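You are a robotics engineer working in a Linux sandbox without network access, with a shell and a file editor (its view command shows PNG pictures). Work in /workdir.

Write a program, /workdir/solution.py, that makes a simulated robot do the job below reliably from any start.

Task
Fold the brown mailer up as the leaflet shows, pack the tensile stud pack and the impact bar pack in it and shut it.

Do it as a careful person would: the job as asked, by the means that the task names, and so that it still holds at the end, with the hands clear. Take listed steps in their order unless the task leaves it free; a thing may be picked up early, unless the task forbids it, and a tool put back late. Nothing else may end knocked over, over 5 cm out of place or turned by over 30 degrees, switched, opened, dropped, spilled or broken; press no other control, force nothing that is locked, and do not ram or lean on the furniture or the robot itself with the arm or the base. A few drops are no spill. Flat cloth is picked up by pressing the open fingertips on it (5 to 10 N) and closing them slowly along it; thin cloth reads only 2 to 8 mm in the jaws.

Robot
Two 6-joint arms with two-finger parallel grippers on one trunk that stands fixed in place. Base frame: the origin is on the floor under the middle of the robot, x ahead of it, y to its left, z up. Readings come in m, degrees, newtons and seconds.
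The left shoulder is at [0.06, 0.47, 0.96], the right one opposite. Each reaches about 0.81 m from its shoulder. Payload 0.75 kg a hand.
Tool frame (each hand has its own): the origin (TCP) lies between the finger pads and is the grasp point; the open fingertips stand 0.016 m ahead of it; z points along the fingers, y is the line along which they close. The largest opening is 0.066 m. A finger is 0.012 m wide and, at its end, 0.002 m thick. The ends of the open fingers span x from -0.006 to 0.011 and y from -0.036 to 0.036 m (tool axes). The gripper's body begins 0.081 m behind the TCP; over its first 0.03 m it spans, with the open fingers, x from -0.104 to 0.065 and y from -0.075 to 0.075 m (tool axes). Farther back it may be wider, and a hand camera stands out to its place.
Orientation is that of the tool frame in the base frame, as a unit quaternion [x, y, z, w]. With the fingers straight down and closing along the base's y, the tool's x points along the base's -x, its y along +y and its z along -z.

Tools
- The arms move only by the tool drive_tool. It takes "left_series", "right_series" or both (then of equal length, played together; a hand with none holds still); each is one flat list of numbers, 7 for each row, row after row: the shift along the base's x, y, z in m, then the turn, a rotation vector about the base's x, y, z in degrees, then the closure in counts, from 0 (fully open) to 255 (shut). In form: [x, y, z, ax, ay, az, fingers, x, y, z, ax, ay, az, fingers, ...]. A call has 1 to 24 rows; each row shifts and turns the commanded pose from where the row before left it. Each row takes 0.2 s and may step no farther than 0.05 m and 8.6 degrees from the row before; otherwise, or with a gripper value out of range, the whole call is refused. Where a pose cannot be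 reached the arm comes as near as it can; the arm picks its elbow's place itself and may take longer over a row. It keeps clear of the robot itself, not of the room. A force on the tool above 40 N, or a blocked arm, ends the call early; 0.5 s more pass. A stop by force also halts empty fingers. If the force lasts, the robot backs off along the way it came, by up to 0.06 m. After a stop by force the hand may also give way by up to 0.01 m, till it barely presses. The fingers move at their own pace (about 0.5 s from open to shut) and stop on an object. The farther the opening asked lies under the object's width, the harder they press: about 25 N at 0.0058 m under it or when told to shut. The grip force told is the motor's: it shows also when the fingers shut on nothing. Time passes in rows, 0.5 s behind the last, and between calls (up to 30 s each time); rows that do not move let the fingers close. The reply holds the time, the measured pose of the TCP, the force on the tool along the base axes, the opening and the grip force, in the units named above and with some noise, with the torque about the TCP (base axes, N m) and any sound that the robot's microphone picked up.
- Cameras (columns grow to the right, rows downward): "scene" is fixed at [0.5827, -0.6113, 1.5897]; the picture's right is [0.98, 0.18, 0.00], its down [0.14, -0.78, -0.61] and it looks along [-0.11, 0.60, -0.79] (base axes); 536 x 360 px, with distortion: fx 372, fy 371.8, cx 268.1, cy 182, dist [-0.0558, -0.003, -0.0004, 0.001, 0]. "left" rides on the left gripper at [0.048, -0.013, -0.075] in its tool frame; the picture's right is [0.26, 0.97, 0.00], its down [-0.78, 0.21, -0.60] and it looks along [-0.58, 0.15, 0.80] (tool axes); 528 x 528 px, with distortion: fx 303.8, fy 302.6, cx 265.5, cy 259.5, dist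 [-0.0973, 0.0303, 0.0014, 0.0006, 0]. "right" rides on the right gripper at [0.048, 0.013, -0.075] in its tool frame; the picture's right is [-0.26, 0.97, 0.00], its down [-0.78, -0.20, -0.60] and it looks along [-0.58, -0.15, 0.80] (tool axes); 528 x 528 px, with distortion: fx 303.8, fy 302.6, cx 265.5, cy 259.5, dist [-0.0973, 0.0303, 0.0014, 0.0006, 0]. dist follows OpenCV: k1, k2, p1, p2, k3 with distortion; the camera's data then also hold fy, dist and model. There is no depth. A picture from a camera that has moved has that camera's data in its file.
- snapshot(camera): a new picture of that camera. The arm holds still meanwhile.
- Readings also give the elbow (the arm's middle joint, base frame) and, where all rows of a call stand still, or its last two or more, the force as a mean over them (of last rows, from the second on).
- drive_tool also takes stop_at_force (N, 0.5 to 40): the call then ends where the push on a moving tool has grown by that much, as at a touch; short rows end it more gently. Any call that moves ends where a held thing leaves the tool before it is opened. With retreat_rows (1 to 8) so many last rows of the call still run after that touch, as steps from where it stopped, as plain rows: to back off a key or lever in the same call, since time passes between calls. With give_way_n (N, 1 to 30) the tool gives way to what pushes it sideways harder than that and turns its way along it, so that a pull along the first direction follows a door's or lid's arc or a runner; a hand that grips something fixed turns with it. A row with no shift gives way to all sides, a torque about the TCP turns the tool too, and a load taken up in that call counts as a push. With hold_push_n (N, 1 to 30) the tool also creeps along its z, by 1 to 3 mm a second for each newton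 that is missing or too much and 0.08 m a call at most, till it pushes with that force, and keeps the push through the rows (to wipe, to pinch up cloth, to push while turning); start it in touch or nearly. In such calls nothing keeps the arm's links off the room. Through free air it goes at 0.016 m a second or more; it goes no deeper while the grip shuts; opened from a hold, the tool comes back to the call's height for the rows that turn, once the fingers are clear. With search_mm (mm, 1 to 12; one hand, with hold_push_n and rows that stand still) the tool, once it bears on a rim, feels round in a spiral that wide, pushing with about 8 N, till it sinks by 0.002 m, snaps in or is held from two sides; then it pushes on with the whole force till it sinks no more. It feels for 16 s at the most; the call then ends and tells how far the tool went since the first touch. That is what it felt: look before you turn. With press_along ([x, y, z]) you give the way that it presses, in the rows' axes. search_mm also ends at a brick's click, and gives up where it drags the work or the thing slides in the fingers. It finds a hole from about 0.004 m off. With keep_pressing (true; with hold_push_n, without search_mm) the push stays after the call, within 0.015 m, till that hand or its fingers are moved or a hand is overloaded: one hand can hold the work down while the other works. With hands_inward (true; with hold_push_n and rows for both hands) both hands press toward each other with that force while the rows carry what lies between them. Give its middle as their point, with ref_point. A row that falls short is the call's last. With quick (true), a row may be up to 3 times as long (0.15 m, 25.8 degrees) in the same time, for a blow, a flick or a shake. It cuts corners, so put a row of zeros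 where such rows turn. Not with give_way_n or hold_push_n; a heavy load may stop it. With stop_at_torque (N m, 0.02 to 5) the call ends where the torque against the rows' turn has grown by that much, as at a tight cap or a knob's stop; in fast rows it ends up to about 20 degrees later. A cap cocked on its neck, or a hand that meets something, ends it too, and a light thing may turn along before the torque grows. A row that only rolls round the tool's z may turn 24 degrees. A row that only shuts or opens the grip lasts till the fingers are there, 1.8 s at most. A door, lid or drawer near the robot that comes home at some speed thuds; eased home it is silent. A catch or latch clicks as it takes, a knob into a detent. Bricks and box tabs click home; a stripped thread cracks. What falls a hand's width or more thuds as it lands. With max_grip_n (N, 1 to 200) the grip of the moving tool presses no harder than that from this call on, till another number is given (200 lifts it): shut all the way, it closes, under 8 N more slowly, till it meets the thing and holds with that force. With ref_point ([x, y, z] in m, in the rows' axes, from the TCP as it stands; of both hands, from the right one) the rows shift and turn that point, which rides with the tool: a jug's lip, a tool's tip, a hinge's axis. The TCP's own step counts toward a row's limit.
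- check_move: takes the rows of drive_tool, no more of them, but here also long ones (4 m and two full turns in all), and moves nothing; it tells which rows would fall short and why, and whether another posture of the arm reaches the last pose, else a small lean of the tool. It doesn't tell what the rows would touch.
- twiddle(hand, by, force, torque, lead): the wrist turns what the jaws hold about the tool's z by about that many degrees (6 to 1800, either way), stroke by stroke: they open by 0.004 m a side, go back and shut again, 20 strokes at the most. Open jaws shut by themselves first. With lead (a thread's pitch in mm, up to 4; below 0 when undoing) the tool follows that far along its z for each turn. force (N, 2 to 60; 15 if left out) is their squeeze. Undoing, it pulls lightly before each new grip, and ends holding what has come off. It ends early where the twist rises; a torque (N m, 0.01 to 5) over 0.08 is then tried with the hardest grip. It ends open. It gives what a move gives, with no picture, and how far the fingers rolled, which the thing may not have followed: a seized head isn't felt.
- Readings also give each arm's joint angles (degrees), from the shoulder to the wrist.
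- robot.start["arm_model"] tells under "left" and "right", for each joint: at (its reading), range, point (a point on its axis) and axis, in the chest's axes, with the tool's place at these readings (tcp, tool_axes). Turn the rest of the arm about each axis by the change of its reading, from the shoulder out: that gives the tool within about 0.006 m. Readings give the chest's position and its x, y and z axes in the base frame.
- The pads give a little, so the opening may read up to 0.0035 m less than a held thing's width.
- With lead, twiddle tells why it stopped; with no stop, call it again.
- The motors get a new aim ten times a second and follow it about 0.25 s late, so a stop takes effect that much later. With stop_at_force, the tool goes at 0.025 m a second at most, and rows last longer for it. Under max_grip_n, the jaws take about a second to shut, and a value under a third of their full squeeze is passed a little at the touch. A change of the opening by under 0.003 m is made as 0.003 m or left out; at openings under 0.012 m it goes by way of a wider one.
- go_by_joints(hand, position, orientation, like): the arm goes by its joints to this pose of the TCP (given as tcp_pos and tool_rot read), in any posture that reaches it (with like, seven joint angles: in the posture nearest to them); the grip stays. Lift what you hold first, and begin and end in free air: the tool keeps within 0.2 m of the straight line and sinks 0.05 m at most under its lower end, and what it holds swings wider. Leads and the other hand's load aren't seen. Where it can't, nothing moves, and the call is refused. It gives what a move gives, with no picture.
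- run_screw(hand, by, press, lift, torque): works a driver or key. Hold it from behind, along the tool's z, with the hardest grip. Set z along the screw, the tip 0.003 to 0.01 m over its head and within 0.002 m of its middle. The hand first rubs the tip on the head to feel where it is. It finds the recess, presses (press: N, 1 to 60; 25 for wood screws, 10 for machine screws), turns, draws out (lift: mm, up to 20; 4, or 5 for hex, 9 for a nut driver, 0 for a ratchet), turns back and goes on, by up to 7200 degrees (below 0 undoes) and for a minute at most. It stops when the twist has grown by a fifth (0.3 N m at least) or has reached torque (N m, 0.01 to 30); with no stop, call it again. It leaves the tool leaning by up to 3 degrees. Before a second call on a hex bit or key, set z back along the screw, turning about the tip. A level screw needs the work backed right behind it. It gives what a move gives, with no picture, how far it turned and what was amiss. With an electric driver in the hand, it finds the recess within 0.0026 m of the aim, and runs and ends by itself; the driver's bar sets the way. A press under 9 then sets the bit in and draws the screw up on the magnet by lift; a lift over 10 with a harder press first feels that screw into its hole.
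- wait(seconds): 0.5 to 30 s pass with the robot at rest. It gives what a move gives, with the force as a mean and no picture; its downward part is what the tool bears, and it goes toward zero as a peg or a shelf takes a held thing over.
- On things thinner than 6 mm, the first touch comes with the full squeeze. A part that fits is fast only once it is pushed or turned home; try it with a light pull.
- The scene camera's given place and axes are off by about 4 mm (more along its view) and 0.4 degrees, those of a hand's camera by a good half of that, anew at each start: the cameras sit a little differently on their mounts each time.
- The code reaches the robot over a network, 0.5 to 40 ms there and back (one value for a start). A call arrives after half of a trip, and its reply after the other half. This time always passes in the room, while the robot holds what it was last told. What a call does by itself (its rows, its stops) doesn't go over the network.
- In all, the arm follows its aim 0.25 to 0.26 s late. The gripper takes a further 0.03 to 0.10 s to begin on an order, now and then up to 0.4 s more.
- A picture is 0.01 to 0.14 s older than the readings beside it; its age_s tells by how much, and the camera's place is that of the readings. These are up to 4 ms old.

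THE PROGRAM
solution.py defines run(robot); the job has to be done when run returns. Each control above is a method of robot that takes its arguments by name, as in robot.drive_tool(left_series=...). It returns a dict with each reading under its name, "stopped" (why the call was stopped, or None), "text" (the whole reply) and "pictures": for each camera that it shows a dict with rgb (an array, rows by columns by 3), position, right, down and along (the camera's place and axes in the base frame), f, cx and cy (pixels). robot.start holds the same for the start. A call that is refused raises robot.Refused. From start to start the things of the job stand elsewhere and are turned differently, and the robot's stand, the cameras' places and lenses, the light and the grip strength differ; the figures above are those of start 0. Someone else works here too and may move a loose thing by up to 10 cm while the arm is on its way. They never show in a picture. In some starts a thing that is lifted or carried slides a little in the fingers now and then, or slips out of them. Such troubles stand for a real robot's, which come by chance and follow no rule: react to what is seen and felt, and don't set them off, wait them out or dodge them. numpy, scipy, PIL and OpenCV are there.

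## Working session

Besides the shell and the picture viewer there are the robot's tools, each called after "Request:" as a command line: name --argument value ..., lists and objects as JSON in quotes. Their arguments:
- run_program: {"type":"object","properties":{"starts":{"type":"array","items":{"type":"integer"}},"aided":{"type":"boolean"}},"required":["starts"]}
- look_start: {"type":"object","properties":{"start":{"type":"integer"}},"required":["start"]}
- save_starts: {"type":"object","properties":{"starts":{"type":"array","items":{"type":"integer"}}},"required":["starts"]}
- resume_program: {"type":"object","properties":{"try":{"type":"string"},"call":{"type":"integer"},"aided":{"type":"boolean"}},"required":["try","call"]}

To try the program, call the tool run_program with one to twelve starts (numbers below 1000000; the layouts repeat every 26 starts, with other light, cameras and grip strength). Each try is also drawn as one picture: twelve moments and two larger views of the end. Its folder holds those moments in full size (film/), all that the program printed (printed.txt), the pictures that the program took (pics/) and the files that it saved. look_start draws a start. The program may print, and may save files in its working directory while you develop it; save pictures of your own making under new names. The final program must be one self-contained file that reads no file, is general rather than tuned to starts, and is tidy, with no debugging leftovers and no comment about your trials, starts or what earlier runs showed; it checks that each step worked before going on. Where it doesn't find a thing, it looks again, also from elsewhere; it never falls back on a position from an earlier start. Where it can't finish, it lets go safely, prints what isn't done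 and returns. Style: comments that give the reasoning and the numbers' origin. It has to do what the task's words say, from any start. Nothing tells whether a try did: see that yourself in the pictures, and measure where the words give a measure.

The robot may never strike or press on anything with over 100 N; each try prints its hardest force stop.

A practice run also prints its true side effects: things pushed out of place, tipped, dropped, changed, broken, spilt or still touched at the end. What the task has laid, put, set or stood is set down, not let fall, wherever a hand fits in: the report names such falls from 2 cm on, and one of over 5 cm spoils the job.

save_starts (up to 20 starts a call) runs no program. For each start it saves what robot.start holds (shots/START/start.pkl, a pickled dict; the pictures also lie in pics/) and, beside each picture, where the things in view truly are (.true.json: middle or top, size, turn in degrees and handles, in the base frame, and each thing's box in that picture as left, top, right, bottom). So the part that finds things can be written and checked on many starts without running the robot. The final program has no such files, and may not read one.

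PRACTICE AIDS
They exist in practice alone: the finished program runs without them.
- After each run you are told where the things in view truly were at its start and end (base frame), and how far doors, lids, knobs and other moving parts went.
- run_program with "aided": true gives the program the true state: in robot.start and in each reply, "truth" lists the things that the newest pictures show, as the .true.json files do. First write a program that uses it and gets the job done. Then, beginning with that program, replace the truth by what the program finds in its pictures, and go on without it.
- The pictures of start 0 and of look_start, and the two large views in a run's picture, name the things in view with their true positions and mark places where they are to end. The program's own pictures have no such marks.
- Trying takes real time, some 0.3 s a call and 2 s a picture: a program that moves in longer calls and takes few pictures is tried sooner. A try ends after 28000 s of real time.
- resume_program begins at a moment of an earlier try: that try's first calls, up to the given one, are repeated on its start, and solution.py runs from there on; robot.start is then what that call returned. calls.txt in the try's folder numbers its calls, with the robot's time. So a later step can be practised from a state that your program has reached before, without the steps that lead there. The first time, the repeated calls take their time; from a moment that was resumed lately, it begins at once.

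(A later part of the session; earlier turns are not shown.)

```bash
cd /workdir; cat dev/ops.py
```

```text
V=lambda *a:np.array(a,float); O=np.zeros(3); I4=np.eye(4)
def face(ang,name,u,v,off=THICK/2):
    """point on a panel's outer face, and the direction that folds it; u,v are the flat blank's coordinates"""
    T=panel_poses(I4,ang)[name]; return ap(T,[u,v,-off]),T[:3,2]
def low_corner(R,y):
    C=np.array([(x,y,16.) for x in(0,9.5)]); z=C@R[2]; return C[z<z.min()+.3].mean(0)
SIDES=[(d,f) for d in range(-45,46,9) for f in(1,-1)]; SIDECOST=np.array([(d/30)**2 for d,f in SIDES])
def jaws(p,out,lean,w,face=.5,low=False,**k):
    """jaws along out; face>0: the outer finger's pad, face<0: the inner finger's back"""
    R=[tilted(out,lean,d,f) for d,f in SIDES]; y=[f*np.sign(face)*(w/2+abs(face)) for d,f in SIDES]
    return At(p,R,w,[low_corner(r,v) if low else (4.5,v,16) for r,v in zip(R,y)],cost=SIDECOST,**k)
def volume(b,h,W): return swept(b.A[h],[(w.T,w.w) for w in W])
def ear_way(b,name,top=152,r=43):
    sx=1 if name[-1]=='R' else -1; sy=1 if name[0]=='b' else -1; f0=b.ang[name]
    def at(t,gap=0,**k):
        ang={name:t}; p,n=face({**b.ang,**ang},name,sx*(94.9+r),sy*(61.5+np.interp(t,(40,100),(20,26))))
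        return At(p-n*gap,n=n,ang=ang,f=n*1.4*(gap==0),cost=(over(ANY[:,:,2]@n,.2,1)/.25)**2*(t<75 and gap==0)+(over(ANY[:,:,2]@n,-.1,1)/.08)**2*(gap>0),**k)
    g=14+.3*max(-f0,0); return [at(f0,g,back=60),at(f0,g,back=25),at(f0,g)]+[at(t,touch=(name,)) for t in np.r_[np.linspace(f0+12,top-6,8),top]]
def pinch_way(b,name,G,states,away,back=(65,35),w=36,between=()):
    """the hand rides on a panel through these hinge states; G holds the grasps (point, direction, cost) in the flat blank"""
    R=np.array([frame((*z,0),EZ*f) for p,z,c in G for f in(1,-1)]); P=np.repeat([(*p,0) for p,z,c in G],2,0); C=np.repeat([c for p,z,c in G],2)
    def at(ang,d=O,**k): T=panel_poses(I4,{**b.ang,**ang})[name]; return At(ap(T,P)+d,T[:3,:3]@R,ang=ang,cost=C/len(states),skip=(name,),touch=between,B=ang.get('B'),**k)
    return [at(states[0],back=d,w=w) for d in(*back,0)]+[at(a,w=0) for a in states]+[at(states[-1],V(*e),back=d,w=14) for d,e in away]
def wing_way(b,k,l0,end=48):
    sx=1 if k=='R' else -1; w0=b.ang['wing'+k]
    G=[((sx*(87+r),120.6+u),(-sx*np.sin(np.radians(g)),-np.cos(np.radians(g))),((g-12)/15)**2+((r-32)/5)**2) for r,u in((28,83),(33,81),(38,79)) for g in range(0,50,5)]
    S=[(l0,w0),((l0-2)/2,w0),(-2,w0),(-2,15),(-2,30),(-1,45),(0,60),(0,75),(2,93),(14,93),(26,92),(38,91),(end,91)]
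    return pinch_way(b,'wing'+k,G,[dict(lid=l,wingL=t,wingR=t) for l,t in S],((0,O),(28,O),(32,(sx*35,0,10)),(32,(sx*45,0,60))))
def lid_way(b,x,u,angles,f=3,gap=12):
    def at(t,g=0,**k):
        ang={'lid':t}; p,n=face({**b.ang,**ang},'lid',x,120.6+u); return At(p-n*g,n=n,ang=ang,f=n*f*(g==0),cost=(1+ANY[:,:,2]@-n)*6,**k)
    return [at(angles[0],gap,back=50),at(angles[0],gap)]+[at(t,touch=('lid','tuck')) for t in angles]
def backstop_way(b,x=-5):
    """shut fingers behind the back wall: their flank overhangs its upper edge"""
    R=ANY[ANY[:,2,2]<-np.cos(np.radians(46))]; C=R@(CORNERS-TIP).T; D=R@np.array([(u,v,-1) for u in(-.42,.27) for v in(-.39,.39)]).T; z=40
    y=np.minimum(C[:,1],C[:,1]+D[:,1]*(59-z-C[:,2])/np.maximum(D[:,2],.2)).min(1); p=np.c_[x+0*y,62.9-y,z+0*y]
    return [At(p+d,R,cost=((y+10)/5)**2,touch=t) for d,t in(((0,14,60),()),((0,12,0),()),((0,-2.5,0),('back','lid')))]
def tuck_way(b,k,top=92):
    sx=1 if k=='R' else -1; l0=b.ang['lid']; t0=b.ang['tuck']; l1=l0 if l0<56 else 36
    G=[((sx*67,240.1+r),(-sx*np.cos(np.radians(g)),-np.sin(np.radians(g))),((r-27)/5)**2+(g/20)**2) for r in(23,27,31) for g in range(-15,36,5)]
    return pinch_way(b,'tuck',G,[dict(lid=l,tuck=t) for l,t in np.linspace((l0,t0),(l1,top),7)]+[dict(lid=l,tuck=t) for l,t in(((l1+min(l0,50))/2,top-18),(min(l0,50+6*(l0<56)),top-36))],((0,O),(28,O),(45,(0,0,10)),(45,(0,-10,60))),w=22)
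def corner_way(b,sx,d=28,w=42,x=0):
    """open jaws across the lid's front corner: one finger on the tuck, one over the lid"""
    l0,t0=b.ang['lid'],b.ang['tuck']; S=[(a,f) for a in range(0,41,5) for f in(1,-1)]
    def at(l,t,g,off=0,**k):
        ang=dict(lid=l,tuck=t); A={**b.ang,**ang}; p,n=face(A,'tuck',x,240.1+d,1.4+off); q,m=face(A,'lid',x,240.1,1.4+g); h=(p-q)@m; y=(-h*m+np.sqrt(w*w-h*h)*np.cross(EX,m)*-1*-1*np.sign(np.cross(EX,m)[1]))/w
        z=np.cross(EX,y); z*=np.sign(z@m); R=[frame(z-sx*EX*np.tan(np.radians(a)),y*f) for a,f in S]
        pt=[(4.5 if a==0 else 9.5*(r[:,0]@z>0),-f*w/2,16) for r,(a,f) in zip(R,S)]
        return At(p,R,w,pt,ang=ang,cost=[(a/25)**2 for a,f in S],f=(n*np.interp(t-t0,[0,45],[0,4])+m*np.interp(l-l0,[3,15],[0,3]))*(off==0),skip=('lid','tuck'),**k)
    return [at(l0,t0,10,8,back=50),at(l0,t0,10,8)]+[at(l0+dl,t,g) for dl,t,g in((0,t0+10,8),(1,(t0+104)/2+5,6),(2,104,4),(2,118,2))]+[at(max(l,l0+3),t,0) for l,t in((58,119),(62,119),(66,117),(70,112),(73,108),(74,105))]
def hold_way(b,spots,lean=45,f=20,**k):
    tilt=np.degrees(np.arccos(-ANY[:,2,2])); i=tilt<lean+1
    R=np.tile(ANY[i],(len(spots),1,1)); p=np.repeat([(x,y,1.4) for x,y,*_ in spots],i.sum(),0); c=np.concatenate([(tilt[i]/30)**2+sum(s[2:]) for s in spots])
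    return [At(p,R,n=-EZ,cost=c,back=z,f=-EZ*f*(z==0),**k) for z in(70,30,0)]
class Edge:
    """a free edge of the flat blank: its point e, outward direction, the hinge that it turns about, the lift's angle and forces"""
    def __init__(s,e,out,c,axis,top,fn,ft,names,fade=((25,50),(1,.6))): s.insist=names==('front',) and top<45; s.fade=fade; s.e=V(*e,-1.4); s.out=out; s.c=V(*c,-1.4); s.axis=axis; s.top=top; s.fn=fn; s.ft=ft; s.names=names
    def X(s,t,shift=O): return about(s.c+shift,s.axis*t)
LID=('back','lid','tuck','wingL','wingR')
def back_edge(ft=6.2,top=39): return Edge((-112,224.8),hor(109.6),(0,66),EX,top,1.8,ft,LID,((28,39),(1,.9)))
def front_edge(x,top=51): return Edge((x,-120.4),-EY,(0,-61.5),-EX,top,3.4,10,('front',))
def side_edge(k):
    sx=1 if k=='R' else -1; return Edge((sx*221.7,0),sx*EX,(sx*157.4,0),-sx*EY,51,2.2,9,('outer'+k,'top'+k,'inner'+k))
def pry_way(E):
    J=lambda p,**k:jaws(p,E.out,8,66,1,True,skip=E.names,**k)
    return [J(E.e+E.out*9+EZ*70),J(E.e+E.out*9+EZ*9),J(E.e+E.out*9),J(ap(E.X(E.top),E.e))]
OVER=((139,6),(144,9))
def press_force(t,f,out,down): return unit(arc(O,1-down,t+90,out)-down*EZ)*f
def front_way(b,x,t0):
    c=V(x,-61.5,0); out=-EY; e=arc(c,58.9,t0,out,off=1.4); p=V(x,e[1]-6,max(e[2]-9,2)); J=lambda p,l,w,t,**k:jaws(p,out,l,w,.5,True,ang={'front':t},skip=('front',),**k)
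    S=[J(p+EZ*70,14,62,t0),J(p,14,62,t0)]
    for t,l,w,m,d in((t0+5,15,62,9,0),(35,17,60,9,0),(50,20,56,9,0),(65,20,50,10,.2),(80,20,44,11,.5),(95,20,36,12.5,.6),(110,20,28,14,.6),(122,18,20,15,.6),(133,15,14,15.5,.5)):
        t=max(t,t0+5)
        S.append(J(arc(c-EX*max(t-80,0)/7,58.9,t,out,off=1.4)-arc(O,m,max(90-l,t),out),l,w,t,f=arc(O,np.interp(t,[30,110],[3.6,5.2]),max(t,40)+90,out)-arc(O,5*d,t,out)-EX*2*d))
    S+=[J(arc(c-EX*8,44,t,out,off=1.4),14,14,t,f=press_force(t,f,out,.5)) for t,f in OVER]
    for k in S: k.cost=((np.degrees(np.arcsin(-k.R[:,0,2]))-32)/30)**2
    return S
def wing_edge(back,lid):
    """the far edge of the left wing and its level outward direction"""
    E=back_edge(); return ap(panel_poses(I4,dict(back=back,lid=lid))['wingL'],E.e),unit(E.out*(np.cos(np.radians(back+lid)),1,0))
def heave_way(b0,l0,lean=38):
    def J(t,d,m,off=O,**k):
        e,out=wing_edge(t,l0+d); th=t+l0+d; l=lean-np.interp(th,(55,100),(0,15))
        return jaws(e-arc(O,m,max(90-l,th),out)+off,out,l,66,.5,True,ang=dict(back=t,lid=l0+d),touch=('wingL',),**k)
    e,out=wing_edge(b0,l0); m=min(14,e[2]+.5); top=min(84,94-l0); S=[J(b0,0,m,out*9+EZ*70),J(b0,0,m,out*9),J(b0,0,m,-out*1.5)]
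    for t in np.linspace(b0+6,top,8):
        d=min(t-b0,10); th=t+l0+d; S.append(J(t,d,np.interp(th,(15,45,85),(m,max(m-2,9),15)),f=arc(O,d*.15,th+90,EY)))
    return S
def back_way(b,ang):
    x=-35; c=V(x,61.5,0); b0,l0=ang['back'],ang['lid']
    J=lambda p,l,t,d,o=EY,**k:jaws(p,o,l,0,-2,True,ang={'back':t,'lid':l0+d},touch=LID,**k)
    def edge(t,d,off=O,**k):
        e,out=wing_edge(t,l0+d); th=t+l0+d; l=np.interp(th,[30,60,95],[24,26,35]); return J(e-arc(O,17,max(110-l,th),out)+off,l,t,d,out,**k)
    S=[edge(b0,0,EY*10+EZ*70),edge(b0,0,EY*10)]; top=max(78-l0,b0+4)
    for u in(.25,.5,.75,1): t=b0+(top-b0)*u; S.append(edge(t,9*u,f=arc(O,1.5*u,t+l0+100,EY)))
    for t,l in(((top+88)/2,43),(88,45)):
        d=min(6,102-t-l0); S.append(J(ap(panel_poses(I4,dict(back=t,lid=l0+d))['lid'],(x-30,120.6+(41 if t==88 else 60),-1.4)),l,t,d,f=-EY*2.5))
    S+=[J(arc(c,49,t,EY,off=1.4),l,t,d-l0,f=arc(O,f,t+90,EY)) for t,l,d,f in((92,45,0,4.5),(105,45,0,5),(120,44,-5,6.5),(132,42,-22,9))]
    S+=[J(arc(c,49,t,EY,off=1.4),42,t,104-t-l0,f=press_force(t,f+3,EY,.5)) for t,f in OVER]
    return S+[jaws(c+p,EY,l,0,-2,True,skip=LID) for p,l in(((0,-25,45),42),((0,5,52),45),((-20,30,110),40),((-60,30,190),30))]
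HULL=np.array([c[:3]+c[3:]*u for c in BOXES for u in np.ndindex(5,5,5) for u in[np.array(u)/2-1] if (abs(u)==1).sum()>1],np.float32)
def lid_stop(at):
    """how well the hand stops the lid while the back wall goes over"""
    P=HULL@np.swapaxes(at.R,1,2).astype(np.float32)+(at.T[:,None,:3,3]-arc((0,61.5,0),59.1,144,EY)).astype(np.float32); d=np.hypot(P[...,1],P[...,2]); a=np.degrees(np.arctan2(P[...,2],P[...,1])); x=abs(P[...,0])
    wide=np.where((x<np.where(d<120,145,92))&(d<185),a,150).min(1); a=np.where((x<80)&(d<165),a,150); i=a.argmin(1); k=np.arange(len(i)); a=a[k,i]
    return ((a-104)/5)**2+(over(d[k,i],100,999)/10)**2+(over(a-wide,0,3)/2)**2
class Side:
    """one double side wall as a chain of three hinges"""
    def __init__(s,k): s.k=k; s.sx=1 if k=='R' else -1; s.out=s.sx*EX; s.names=('outer'+k,'top'+k,'inner'+k); s.C=s.out*98.3; s.rolled=dict(zip(s.names,(90.,81.,99.))); s.sprung=dict(zip(s.names,(50.,55.,48.)))
    def at(s,o,t,i,d,off=1.4): return arc(s.C+arc(O,59.1,o,s.out)+arc(O,6.7,o+t,s.out),d,o+t+i,s.out,off=off)
    def tip(s,o,t,i,lean,m): return s.at(o,t,i,57.6)-arc(O,m,max(110-lean,o+t+i),s.out)
    def J(s,p,l,w,face=-2,**k): return jaws(p,s.out,l,w,face,skip=s.names+('fear'+s.k,'bear'+s.k),**k)
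    def lift(s,ang):
        o0,t0,i0=[ang[n] for n in s.names]; out=s.out; p=s.tip(o0,t0,i0,35,15); p[2]=max(p[2],1); S=[s.J(p+out*8+EZ*70,35,0),s.J(p+out*8,35,0),s.J(p,35,0,f=-out*1.5)]
        for o,l,m in((12,38,15),(27,42,16),(45,44,18),(60,42,20),(75,38,22),(90,34,24)):
            S.append(s.J(s.tip(o,t0+8,i0+8,l,m),l,0,f=arc(O,1.4,o+t0+i0+106,out)))
        return S
    def roll(s,ang):
        o0,t0,i0=[ang[n] for n in s.names]; out=s.out; p=s.tip(o0,t0,i0,38,38)+arc(O,15,o0+t0+i0-90,out); S=[s.J(p+arc(O,70,62,out),38,0),s.J(p,38,0)]; i=i0+12
        for o,l,w in((o0+8,38,0),((o0+96)/2,36,0),(88,34,10)): o=min(o,max(o0+8,190-t0-i0)); S.append(s.J(s.tip(o,t0+6,i0+6,l,39),l,w,f=arc(O,2,o+t0+i0+125,out)))
        for t,l,w in((18,32,18),(35,28,26),(55,24,34),(72,20,38)):
            t=min(max(t,t0+6),118-i); S.append(s.J(s.at(92,t,i,18),l,w,f=arc(O,4.5,92+t+i+90+max(60-t,0)/2,out)))
        return S+s.descent()
    def descent(s): return [s.J(s.out*x+EZ*z,l,36,-.1,f=-EZ*f) for x,z,l,f in((72,46,14,4),(69,35,8,3),(67,23,3,2),(66,12,0,0))]
    def reroll(s,ang):
        o0=ang[s.names[0]]; out=s.out; at=lambda o,gap=0:arc(s.C,50,o,out,off=1.4+gap); S=[s.J(at(o0,7)+arc(O,70,56,out),38,54,.5),s.J(at(o0,7),38,54,.5)]
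        return S+[s.J(at(max(o,o0+5)),l,w,.5,f=arc(O,f,o+90,out)) for o,l,w,f in((62,36,52,1.5),(76,28,46,2),(91,20,36,3))]+s.descent()
def brace_way(sx,states):
    """open fingers laid across the sloping corners of both ears of one side, for these angles of the front and back wall, heights above them and forces"""
    out=sx*EX; S=[(l,f) for l in(48,54,60) for f in(1,-1)]; R=np.array([frame(-out*np.sin(np.radians(l))-EZ*np.cos(np.radians(l)),EY*f) for l,f in S])
    pt=[(14.3,0,0) if r[2,0]<0 else (-7.2,0,0) for r in R]; N=('fear'+'LR'[sx>0],'bear'+'LR'[sx>0])
    def at(front,back,up,f):
        a,c=[arc(out*94.9+EY*sy*61.5,48.8,t,sy*EY,off=-44) for sy,t in((-1,front),(1,back))]; d=c-a
        return At((a+c)/2+EZ*up,rot(EX*np.degrees(np.arctan2(d[2],d[1])))@R,min(66,np.linalg.norm(d)-16),pt,cost=[(l-54)**2/36 for l,_ in S],skip=N,f=-EZ*f)
    return [at(*s) for s in states]
def brace(b,o,s,goal=87.3):
    walls=lambda:V(b.ang['front'],b.ang['back']); sx=-1 if o.h=='left' else 1; t=walls()
    W=o.plan(brace_way(sx,[(*t,70,0),(*t,9,0),(*t,0,4),(*t,0,10),(goal,goal,0,10)]),'brace',same=True); o.arrive(W[:2]); o.follow(W[2:4],v=12,hold=2); o.names=('front','back','fearL','bearL'); o.say('on',True)
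    for k in range(4):
        s.look(move=False,loose=dict(front=3.,back=3.)); t=walls(); log('   walls',t.round(1),b.true and (b.true['front'],b.true['back']))
        if abs(t-goal).max()<1.5: break
        n=int(abs(t-goal).max()/3)+1; S=[Way(b,a,W[0].i) for a in brace_way(sx,[(*(t+(goal-t)*u),0,10) for u in np.linspace(0,1,n+1)])]; X=inv(S[0].T)@o.a.goal; dw=o.a.width-S[0].w
        o.go(*[(w.T@X,w.f,np.clip(w.w+dw,0,66)) for w in S[1:]],v=12,hold=3,free=False); b.ang.update(front=goal,back=goal); o.say('braced',True)
class Hand:
    def __init__(s,b,h): s.b=b; s.h=h; s.a=b.A[h]; s.names=()
    def T(s,p,R=None): R=s.R if R is None else R; return s.b.B0@pose(R,np.asarray(p,float)-R@s.a.pt)
    @property
    def p(s): return s.b.tip(s.h)
    @property
    def R(s): return (inv(s.b.B0)@s.a.goal)[:3,:3]
    @property
    def aim(s): return ap(inv(s.b.B0)@s.a.goal,s.a.pt)
    @property
    def F(s): return s.b.B0[:3,:3].T@s.a.force
    @property
    def other(s): return Hand(s.b,OTHER[s.h])
    def go(s,*W,**k): return s.b.go(**{s.h:list(W)},**k)
    def to(s,p,f=None,w=None,v=40,free=False,**k): return s.go((s.T(p),f,w),v=v,free=free,**k)
    def say(s,t,snap=False):
        if snap: s.b.snap('scene')
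        s.b.say(t+f' w={s.a.w:.0f}',*s.names,hands=[s.h])
    def plan(s,S,tag='',**k): return plan(s.b,s.h,S,tag,**k)
    def follow(s,W,v=50,w=30,free=False,loaded=True,**k):
        s.a.pt=W[-1].pt; return s.go(*[(x.T,x.f*loaded,x.w) for x in W],v=v,w=w,free=free,**k)
    def arrive(s,W):
        s.a.pt=W[0].pt; travel(s.b,s.h,W[0].T,W[0].w)
        if len(W)>1: s.follow(W[1:],80,free=True); s.b.settle(s.h)
    def trace(s,W,fmax=10,gain=.8,v=40,w=25,tag='',snap=(),x=O):
        """the load that the model lacks is learnt from the joints' deflection"""
        for i,k in enumerate(W):
            t=k.f+x; t=t*min(1,fmax/(np.linalg.norm(t)+1e-9)); s.a.pt=k.pt
            s.go((k.T,t,k.w),v=v,w=w,free=False); x=t-k.f+gain*(s.F-t)
            if tag: s.say(f'{tag}{i}',i in snap)
        return x
    def leave(s,d=None):
        if s.b.holder and s.b.holder[0]==s.h: s.b.holder=None
        d=-70*s.R[:,2] if d is None else V(*d); goal=s.T(s.aim+d)
        s.go((s.T(s.aim),O,None),s.T(s.aim+unit(d)*15),goal,v=80)
    def home(s): home(s.b,s.h)
    def look(s,**k): look(s.b,[s.h],**k)
    def hold(s,spots,avoid,f=16,extra=(),cost=None,**k):
        S=hold_way(s.b,spots,f=f,**k); o=s.other.a
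        if cost: S[-1].cost=S[-1].cost+cost(S[-1])
        s.press(s.plan(S,'hold',avoid=np.vstack([avoid,swept(o,[(o.goal,o.width)])]),extra=extra,same=True),f)
    def press(s,W,f):
        f*=s.b.ease**.5; s.arrive(W[:2]); glance(s.b,OTHER[s.h]); p=W[-1].p; s.to(p+EZ*6,free=True,v=60); s.b.settle(s.h); s.to(p,v=25); s.to(p,f=-EZ*f,hold=1); s.b.holder=(s.h,f); s.say('hold')
    def dwell(s,t=20): s.b.take(s.b.r.wait(seconds=t))
    def pry(s,W,E):
        """friction lift: open jaws, the outer finger's pad on the edge"""
        E=copy.copy(E); E.ft*=s.b.ease; s.arrive(W[:2]); out=E.out; s.to(E.e+out*9-EZ,f=-EZ*4,v=15,hold=1); s.say('landed')
        if s.p[2]<-4.6: s.to(E.e+out*9+EZ,f=O,v=20); s.to(E.e+out*1.5+EZ,v=20,hold=1); s.to(E.e+out*1.5-EZ,f=-EZ*3,v=15,hold=1); s.say('again')
        s.to(E.e*[1,1,0]+EZ*s.p[2]-out*1.5,f=-out*E.ft-EZ*3,v=15,hold=1)
        for _ in range(3):
            if -s.F@out>E.ft*.6: break
            s.to(s.p-out*2,v=15,hold=1)
        s.say('push'); p=s.p; s.go(*[(s.T(p+EZ*z),-out*E.ft+EZ*f,None) for z,f in((0,-2),(0,-1),(0,0),(.4,.4),(.8,.8))],hold=1,free=False); s.say('eased'); p=s.p*[1,1,0]+p*EZ; X=lambda t:E.X(t,p-E.e)
        s.go(*[(s.T(ap(X(t),p)),X(t)[:3,:3]@(-out*E.ft*np.interp(t,*E.fade)+EZ*E.fn*min(1,t/14)),None) for t in np.linspace(E.top/13,E.top,6)],v=45,free=False); s.say('pry')
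        short=np.degrees(np.linalg.norm(s.aim-s.p)/np.linalg.norm((E.e-E.c)@np.cross(np.eye(3),E.axis)))
        if E.insist and short>4: t=E.top+short; s.go((s.T(ap(X(t),p)),X(t)[:3,:3]@(-out*E.ft*np.interp(t,*E.fade)+EZ*E.fn*1.2),None),v=45,free=False); s.say('more')
        s.go(*[(s.T(ap(X(t),p+out*d)),O,None) for d,t in((3,E.top-5),(12,E.top*.6))],v=25,free=False); s.leave((0,0,60))
    def overfold(s,W,name,c,out,r,goal,f):
        """pushes a wall over in steps, each aimed from where the fingertip has got to, and lets the crease set"""
        def angle(): d=s.p-c; return np.degrees(np.arctan2(d[2],d@out))-.7
        t=angle(); force=lambda t,f:press_force(t,f,out,np.interp(t,(108,135),(0,.45)))
        for k in range(20):
            s.say(f'over {t:.1f} f {f:.0f}')
            if t>goal-2.5: break
            u=min(t+(10 if t<125 else 6),goal); k=min(W,key=lambda k:abs(k.ang[name]-u)); s.a.pt=k.pt; s.go((s.T(arc(c,r,u+.7,out),k.R),force(u,f),k.w),v=25,hold=1,free=False); t0,t=t,angle()
            if f>=21 and t<t0+1: break
            f=min(21,f+np.clip((u-t)*.5,.5,4))
        s.to(s.p,f=force(t,f*.85)); s.dwell(25); s.say(f'held {angle():.1f}')
def pinch(b,h,force=14):
    a=b.A[h]; a.pinching=True; b.grip(h,255,6,max_grip_n=force)
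    for _ in range(3):
        if a.squeeze>force*.4: break
        log('  pinch',round(a.w),a.squeeze); b.grip(h,255,3)
def release(b,h,w=14): b.grip(h,cnt(w),3,max_grip_n=200); b.A[h].pinching=False
def attempt(op,*a,**k):
    try: op(*a,**k); return True
    except (Stop,RuntimeError): log('  attempt',*where()); return False
def until(done,op,tries):
    for _ in range(tries):
        if done(): return
        op()
    need(done())
def heave(b,s):
    W=s.plan(heave_way(b.ang['back'],b.ang['lid']),'heave'); s.arrive(W[:2]); ease=0.
    for i,k in enumerate(W[2:]):
        th=k.ang['back']+k.ang['lid']; radial=arc(O,1,th,EY); s.a.pt=k.pt; s.go((s.T(k.p+radial*ease*np.interp(th,(60,90),(1,0)),k.R),k.f,k.w),v=50,free=False); s.say(f'heave {th:.0f} {ease:.1f}')
        ease+=max((s.p-s.aim)@radial-1.5,0)*.8
    b.ang['back']=36; s.follow(W[-2:-7:-1],v=70,loaded=False); s.leave((0,12,60)); s.look(back=(0,60),lid=(-6,50))
def raise_back(b):
    s=Hand(b,'left'); s.names=('back','lid','bearL'); E=back_edge(); lifted=lambda:wing_edge(b.ang['back'],b.ang['lid'])[0][2]>6
    P=s.plan(pry_way(E),'pry',avoid=(),same=True); H=s.plan(heave_way(6,0),'heave',avoid=()); W=s.plan(back_way(b,dict(back=38,lid=0)),'back',avoid=())
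    s.other.hold([(-20+dx,y,abs(dx)/30+(y+40)/25) for dx in(0,30,60) for y in(-48,-32,-16)],volume(b,s.h,P+H+W[:-4]),20,cost=lid_stop,lean=54)
    forces=iter((4,4.7,5.4,6.2))
    def pry(): s.pry(P,back_edge(6.2,20)); s.say('first',True); s.pry(P,back_edge(next(forces))); b.ang.update(back=5,lid=-1); s.look(back=(0,12,1),lid=(-4,20,1))
    until(lifted,pry,4); b.mark('pried'); until(lambda:b.ang['back']>18,lambda:heave(b,s),2); W=s.plan(back_way(b,b.ang),'back')
    s.arrive(W[:2]); s.follow(W[2:6],v=60); s.say('up'); s.follow(W[6:8],v=70); s.say('in'); s.follow(W[8:10],v=70); s.say('wall'); s.follow(W[10:11],v=30); s.overfold(W[10:-4],'back',V(W[-5].p[0],61.5,0),EY,49,146,5)
    b.ang.update(back=83,lid=-12); s.follow(W[-4:-2],v=60); s.follow(W[-2:],v=100,free=True); s.other.leave(); look(b,back=(0,100),lid=(-40,70),bearL=(-20,4),bearR=(-20,4))
def front_plans(b,ways,offsets,ys,same,extra=()):
    """the best of these ways for the right hand, together with a holder as nearly in line with it as there is room"""
    options=[]
    for x,S in ways:
        W=plan(b,'right',S,avoid=(),same=same,strict=False); c=b.last
        if options and c>min(o[0] for o in options): continue
        H=plan(b,'left',hold_way(b,[(x-dx,y,(dx/35)**2) for dx in offsets for y in ys if abs(x-dx)<90]),avoid=volume(b,'right',W),same=True,strict=False,extra=extra); options.append((c+b.last,x,W,H))
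    return min(options,key=lambda o:o[0])
def front_pry(b):
    y={x:ap(inv(b.mat)@b.B0,(x,-120,0))[1] for x in(75,40,-40,-75)}
    ways=[(x,pry_way(front_edge(x))) for x in y]
    for x,S in ways: S[0].cost=S[0].cost*(1 if y[x]<-216 else 8)+25*(y[x]>=-216)
    return front_plans(b,ways,(0,20,40),(-20,10,40),True)
def front_sweep(b,t0): return front_plans(b,[(x,front_way(b,x,t0)) for x in(78,55,32)],(25,42,60,80),(12,28),False,[card(b.B0,{**b.ang,'front':t},('front','fearL')) for t in(60,78,96,114,132,150)])
def loosen_front(b):
    s=Hand(b,'right'); s.names=('front','fearR'); o=s.other; top=51 if plate_gap(pose_row(b.B0),'front')[0]>5 else 36
    c,x,P,H=front_pry(b); log('front pry',round(c),x,H[-1].p.round(),'mat y',ap(inv(b.mat)@b.B0,[x,-120,0])[1].round(),top); need(c<100); o.press(H,20)
    def pry(): s.pry(P,front_edge(x,top)); b.ang['front']=top*.4; s.look(front=(0,30,1))
    until(lambda:b.ang['front']>7,pry,3); o.leave(); look(b)
def raise_front(b):
    s=Hand(b,'right'); s.names=('front','fearR'); o=s.other
    c,x,W,H=front_sweep(b,b.ang['front']); log('front sweep',round(c),x,H[-1].p.round()); need(c<150); o.press(H,22)
    s.arrive(W[:2]); s.follow(W[2:7]); s.say('up'); s.follow(W[7:-2],v=35); s.follow(W[-2:-1],v=25); s.overfold(W[-4:],'front',V(x-8,-61.5,0),-EY,44,145,8)
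    b.ang['front']=85; s.follow(W[-3:-9:-1],loaded=False); s.leave((0,-10,70)); o.leave(); look(b,front=(10,104),fearL=(-24,4),fearR=(-24,4))
def fold_ears(b,k):
    s=Hand(b,'right' if k=='R' else 'left'); sx=1 if k=='R' else -1; N=[n for n in('bear'+k,'fear'+k) if b.ang[n]<75]; W=[]; a0=dict(b.ang)
    for n in N: W+=s.plan(ear_way(b,n),n,avoid=()); b.ang[n]=90
    b.ang=a0; s.other.hold([(-sx*x,0,(x-30)/30) for x in(30,50,70)],volume(b,s.h,W),12)
    for n in N:
        wall=PANELS[n]['parent']; s.names=(n,wall); W=s.plan(ear_way(b,n),n); s.arrive(W[:3]); s.follow(W[3:-3],v=60); s.trace(W[-3:],fmax=4,tag=n); s.dwell()
        b.ang[n]=88; s.follow(W[-2:-7:-1],v=70,loaded=False); s.leave(); ranges={wall:(60,94),n:(-20,110,3)}
        if n==N[-1]: s.other.leave(); look(b,**ranges)
        else: s.look(**ranges)
def roll_side(b,k):
    s=Hand(b,'right' if k=='R' else 'left'); D=Side(k); o=s.other; out=D.out; s.names=D.names+('front','back'); E=side_edge(k); outer,top,inner=D.names; first=not b.latched
    if not first or b.ang[outer]<28:
        P=s.plan(pry_way(E),'pry',same=True,avoid=()); W=s.plan(D.lift(dict(zip(D.names,(0,2,16)))),'lift',avoid=())
        if not first: W+=s.plan(D.roll(dict(zip(D.names,(42,3,18)))),'roll',avoid=())
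        o.hold([(-D.sx*x,0,x/30) for x in(0,25,50,65)],volume(b,s.h,P+W),18)
    def pry(): s.pry(P,E); b.ang.update({top:2,inner:14}); s.look(**{inner:(-2,34)})
    def lift():
        W=s.plan(D.lift(b.ang),'lift'); s.arrive(W[:2]); s.follow(W[2:],v=50); s.say('lift'); b.ang[outer]=42; s.follow(W[-2:-6:-1],loaded=False,v=60); s.leave((30*D.sx,0,60)); s.look(focus=('front','back')*first,**{outer:(0,60),inner:(0,40)})
    until(lambda:D.at(*[b.ang[n] for n in D.names],57.6)[2]>8,pry,5); until(lambda:b.ang[outer]>=28,lift,2)
    if first:
        if b.holder: o.leave()
        brace(b,o,s)
    W=s.plan((D.reroll if b.ang[top]+b.ang[inner]>70 else D.roll)(b.ang),'roll'); s.arrive(W[:2]); s.follow(W[2:-5],v=35,w=15); s.say('top'); s.follow(W[-5:-4],v=25,w=15)
    if not first: attempt(o.leave)
    s.follow(W[-4:],v=25,w=15); s.say('down')
    b.ang.update(D.rolled); squeeze_side(b,s,D,first)
def squeeze_side(b,s,D,braced=False):
    o=s.other; b.holder=None; s.a.pt=TIP
    if braced: attempt(o.to,o.p+EZ*4,f=O,v=20)
    b.grip(s.h,cnt(4.5),3); s.say('shut')
    for k in range(4):
        b.grip(s.h,cnt(15),2); s.to((*s.p[:2],18),v=30)
        if k==3 or clicked(b): break
        b.grip(s.h,cnt(8),3); s.to((*s.p[:2],3),v=15,hold=1); s.say('slid')
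    s.to(s.aim+EZ*6,w=34); s.say('open'); s.leave((0,0,60)); braced and o.leave((0,0,40)); look(b,slack=18,either=(D.rolled,D.sprung),back=(70,94),front=(70,94))
def clicked(b): return b.clicks>=2*len(b.latched)+2
def latch_side(b,k):
    s=Hand(b,'right' if k=='R' else 'left'); D=Side(k); s.names=D.names+('front','back')
    if b.ang[D.names[0]]<80: roll_side(b,k)
    else:
        W=s.plan([D.J(D.out*95+EZ*z,0,38,0.) for z in(95,60,13)],'squeeze',same=True); s.arrive(W[:2]); glance(b,OTHER[s.h]); s.follow(W[2:],v=30); squeeze_side(b,s,D)
    need(b.ang[D.names[0]]>80)
    if not clicked(b):
        for y,f in((0,12),(-30,15),(30,15)):
            R=ANY[ANY[:,2,2]<-.85]; p=D.out*94+EY*y+EZ*60.5; W=s.plan([At(p,R,n=-EZ,back=z,cost=(1+R[:,2,2])*60+R[:,1,0]**2*2,touch=NAMES[1:]*(z==0)) for z in(45,8,0)],'strip',same=True)
            s.arrive(W[:2]); s.follow(W[2:],v=15); s.to(W[2].p,f=-EZ*f,hold=3); s.say('press'); s.leave((0,0,30))
            if clicked(b): break
        look(b,either=(D.rolled,)+(D.sprung,)*(not clicked(b)),back=(70,94),front=(70,94),lid=(-40,10))
    b.presses+=1
    if clicked(b) or b.presses>2: b.latched.add(k); b.clicks=2*len(b.latched); b.presses=0; b.ang.update({'fear'+k:90.,'bear'+k:90.})
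def shift(b,target,n=13):
    B=b.B0; H={h:Hand(b,h) for h in HANDS}; k=int(max(np.linalg.norm(ap(target,(x,0,0))-ap(B,(x,0,0))) for x in(-128,128))/25)+1
    Bs=[interp(B,target,u) for u in np.linspace(0,1,k+1)]; W={}; avoid=()
    for h,sx in(('left',-1),('right',1)):
        spots=[(sx*x,y,abs(x-128)/30+abs(y)/40) for x in(30,70,128,185) for y in(-30,0,30)]; at=lambda X,i:hold_way(b,spots,f=n,B=X)[i]
        W[h]=plan(b,h,[at(B,0),at(B,2),at(Bs[k//2],2),at(target,2),at(target,0)],'shift',avoid=avoid,same=True); avoid=swept(b.A[h],[(w.T,0) for w in W[h][:2]])
    G={}; P={}
    for h,s in H.items():
        s.arrive(W[h][:1]); h=='left' and glance(b,'right'); P[h]=p=W[h][1].p; s.to(p+EZ*6,free=True,v=70); b.settle(h); s.to(p,v=25); s.to(p,f=(0,0,-n),hold=1); G[h]=inv(B)@s.T((*p[:2],s.p[2]))
    x={h:np.zeros(3) for h in H}
    for X0,X in zip(Bs,Bs[1:]):
        W={}
        for h,s in H.items():
            d=B[:3,:3].T@(ap(X,P[h])-ap(X0,P[h])); f=.35*n*d/max(np.linalg.norm(d),4)+x[h]-EZ*n
            W[h]=[(interp(X0,X,.15)@G[h],f,None),(X@G[h],f,None)]
        b.go(**W,v=40,free=False)
        for h,s in H.items(): x[h]=np.clip(x[h]+.5*(s.F-B[:3,:3].T@s.a.f)*[1,1,0],-2,2)
    b.say('shift')
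    for h,s in H.items(): s.a.qd=s.a.q.copy()
    b.go(**{h:[(s.a.goal,(0,0,-n),None),(s.a.goal,(0,0,0),None),s.a.goal@pose(p=[0,0,-15]),s.a.goal@pose(p=[0,0,-70])] for h,s in H.items()},v=80)
    b.B0=target; look(b,slack=30); D=inv(target)@b.B0; log('shifted',D[:2,3],rv(D[:3,:3])[2])
def move_way(b,target):
    """the mailer is taken by its front wall once that stands, else by its lid"""
    states=[dict(B=pose(p=EZ*z)@interp(b.B0,target,u)) for u,z in((0,0),(0,2.5),(.33,2.5),(.67,2.5),(1,2.5),(1,0))]; away=((0,O),(35,O),(70,O))
    if b.ang['front']>65: return pinch_way(b,'front',[((x,-99),(np.sin(np.radians(g)),np.cos(np.radians(g))),(g/30)**2+abs(x)/60) for x in(-55,-28,28,55) for g in range(-50,51,10)],states,away)
    return pinch_way(b,'lid',[((sx*60,226),(-sx*np.sin(np.radians(g)),-np.cos(np.radians(g))),(g/40)**2) for sx in(-1,1) for g in range(-20,81,10)],states,away,(100,60),between=('tuck','wingL','wingR'))
def plan_move(b,target):
    options=[]
    for u in(1,.66,.4):
        for h in HANDS: X=interp(b.B0,target,u); W=plan(b,h,move_way(b,X),same=True,strict=False,avoid=()); options.append((b.last+40*(1-u),h,W,X,b.low))
        if min(o[0] for o in options)<25: break
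    return min(options,key=lambda o:o[0])
def move_box(b,target):
    c,h,W,X,low=plan_move(b,target); log('move',h,round(c),low,X[:2,3].round(),round(yaw_of(X))); need(c<150); s=Hand(b,h); travel(b,OTHER[h],PARK[OTHER[h]])
    s.arrive(W[:2]); glance(b,h); s.follow(W[2:3],80,free=True); b.settle(h); pinch(b,h); s.say('pinched'); s.follow(W[3:9],v=70,w=20,free=True,hold=1); b.B0=X; s.say('moved')
    release(b,h); s.follow(W[10:],v=80,free=True); look(b,slack=20); D=inv(X)@b.B0; log('moved',D[:2,3],rv(D[:3,:3])[2])
def surroundings(b,mat,board):
    b.mat=mat; b.board=board
    b.things={'leaflet':(mat@pose(rot([-25,0,0]),[0,216,0])@pose(p=[0,50,148]),V(300,50,150)),'board':(board@pose(p=-EZ*9),V(75,100,5))}
def need(c):
    if not c: raise Stop()
def where():
    import traceback; return [l.strip().split(', ',1)[-1] for l in traceback.format_exc().split('\n') if ', line' in l or 'Error' in l][1:]
def run(robot):
    try: main(robot)
    except Exception: log('STOPPED',*where())
```

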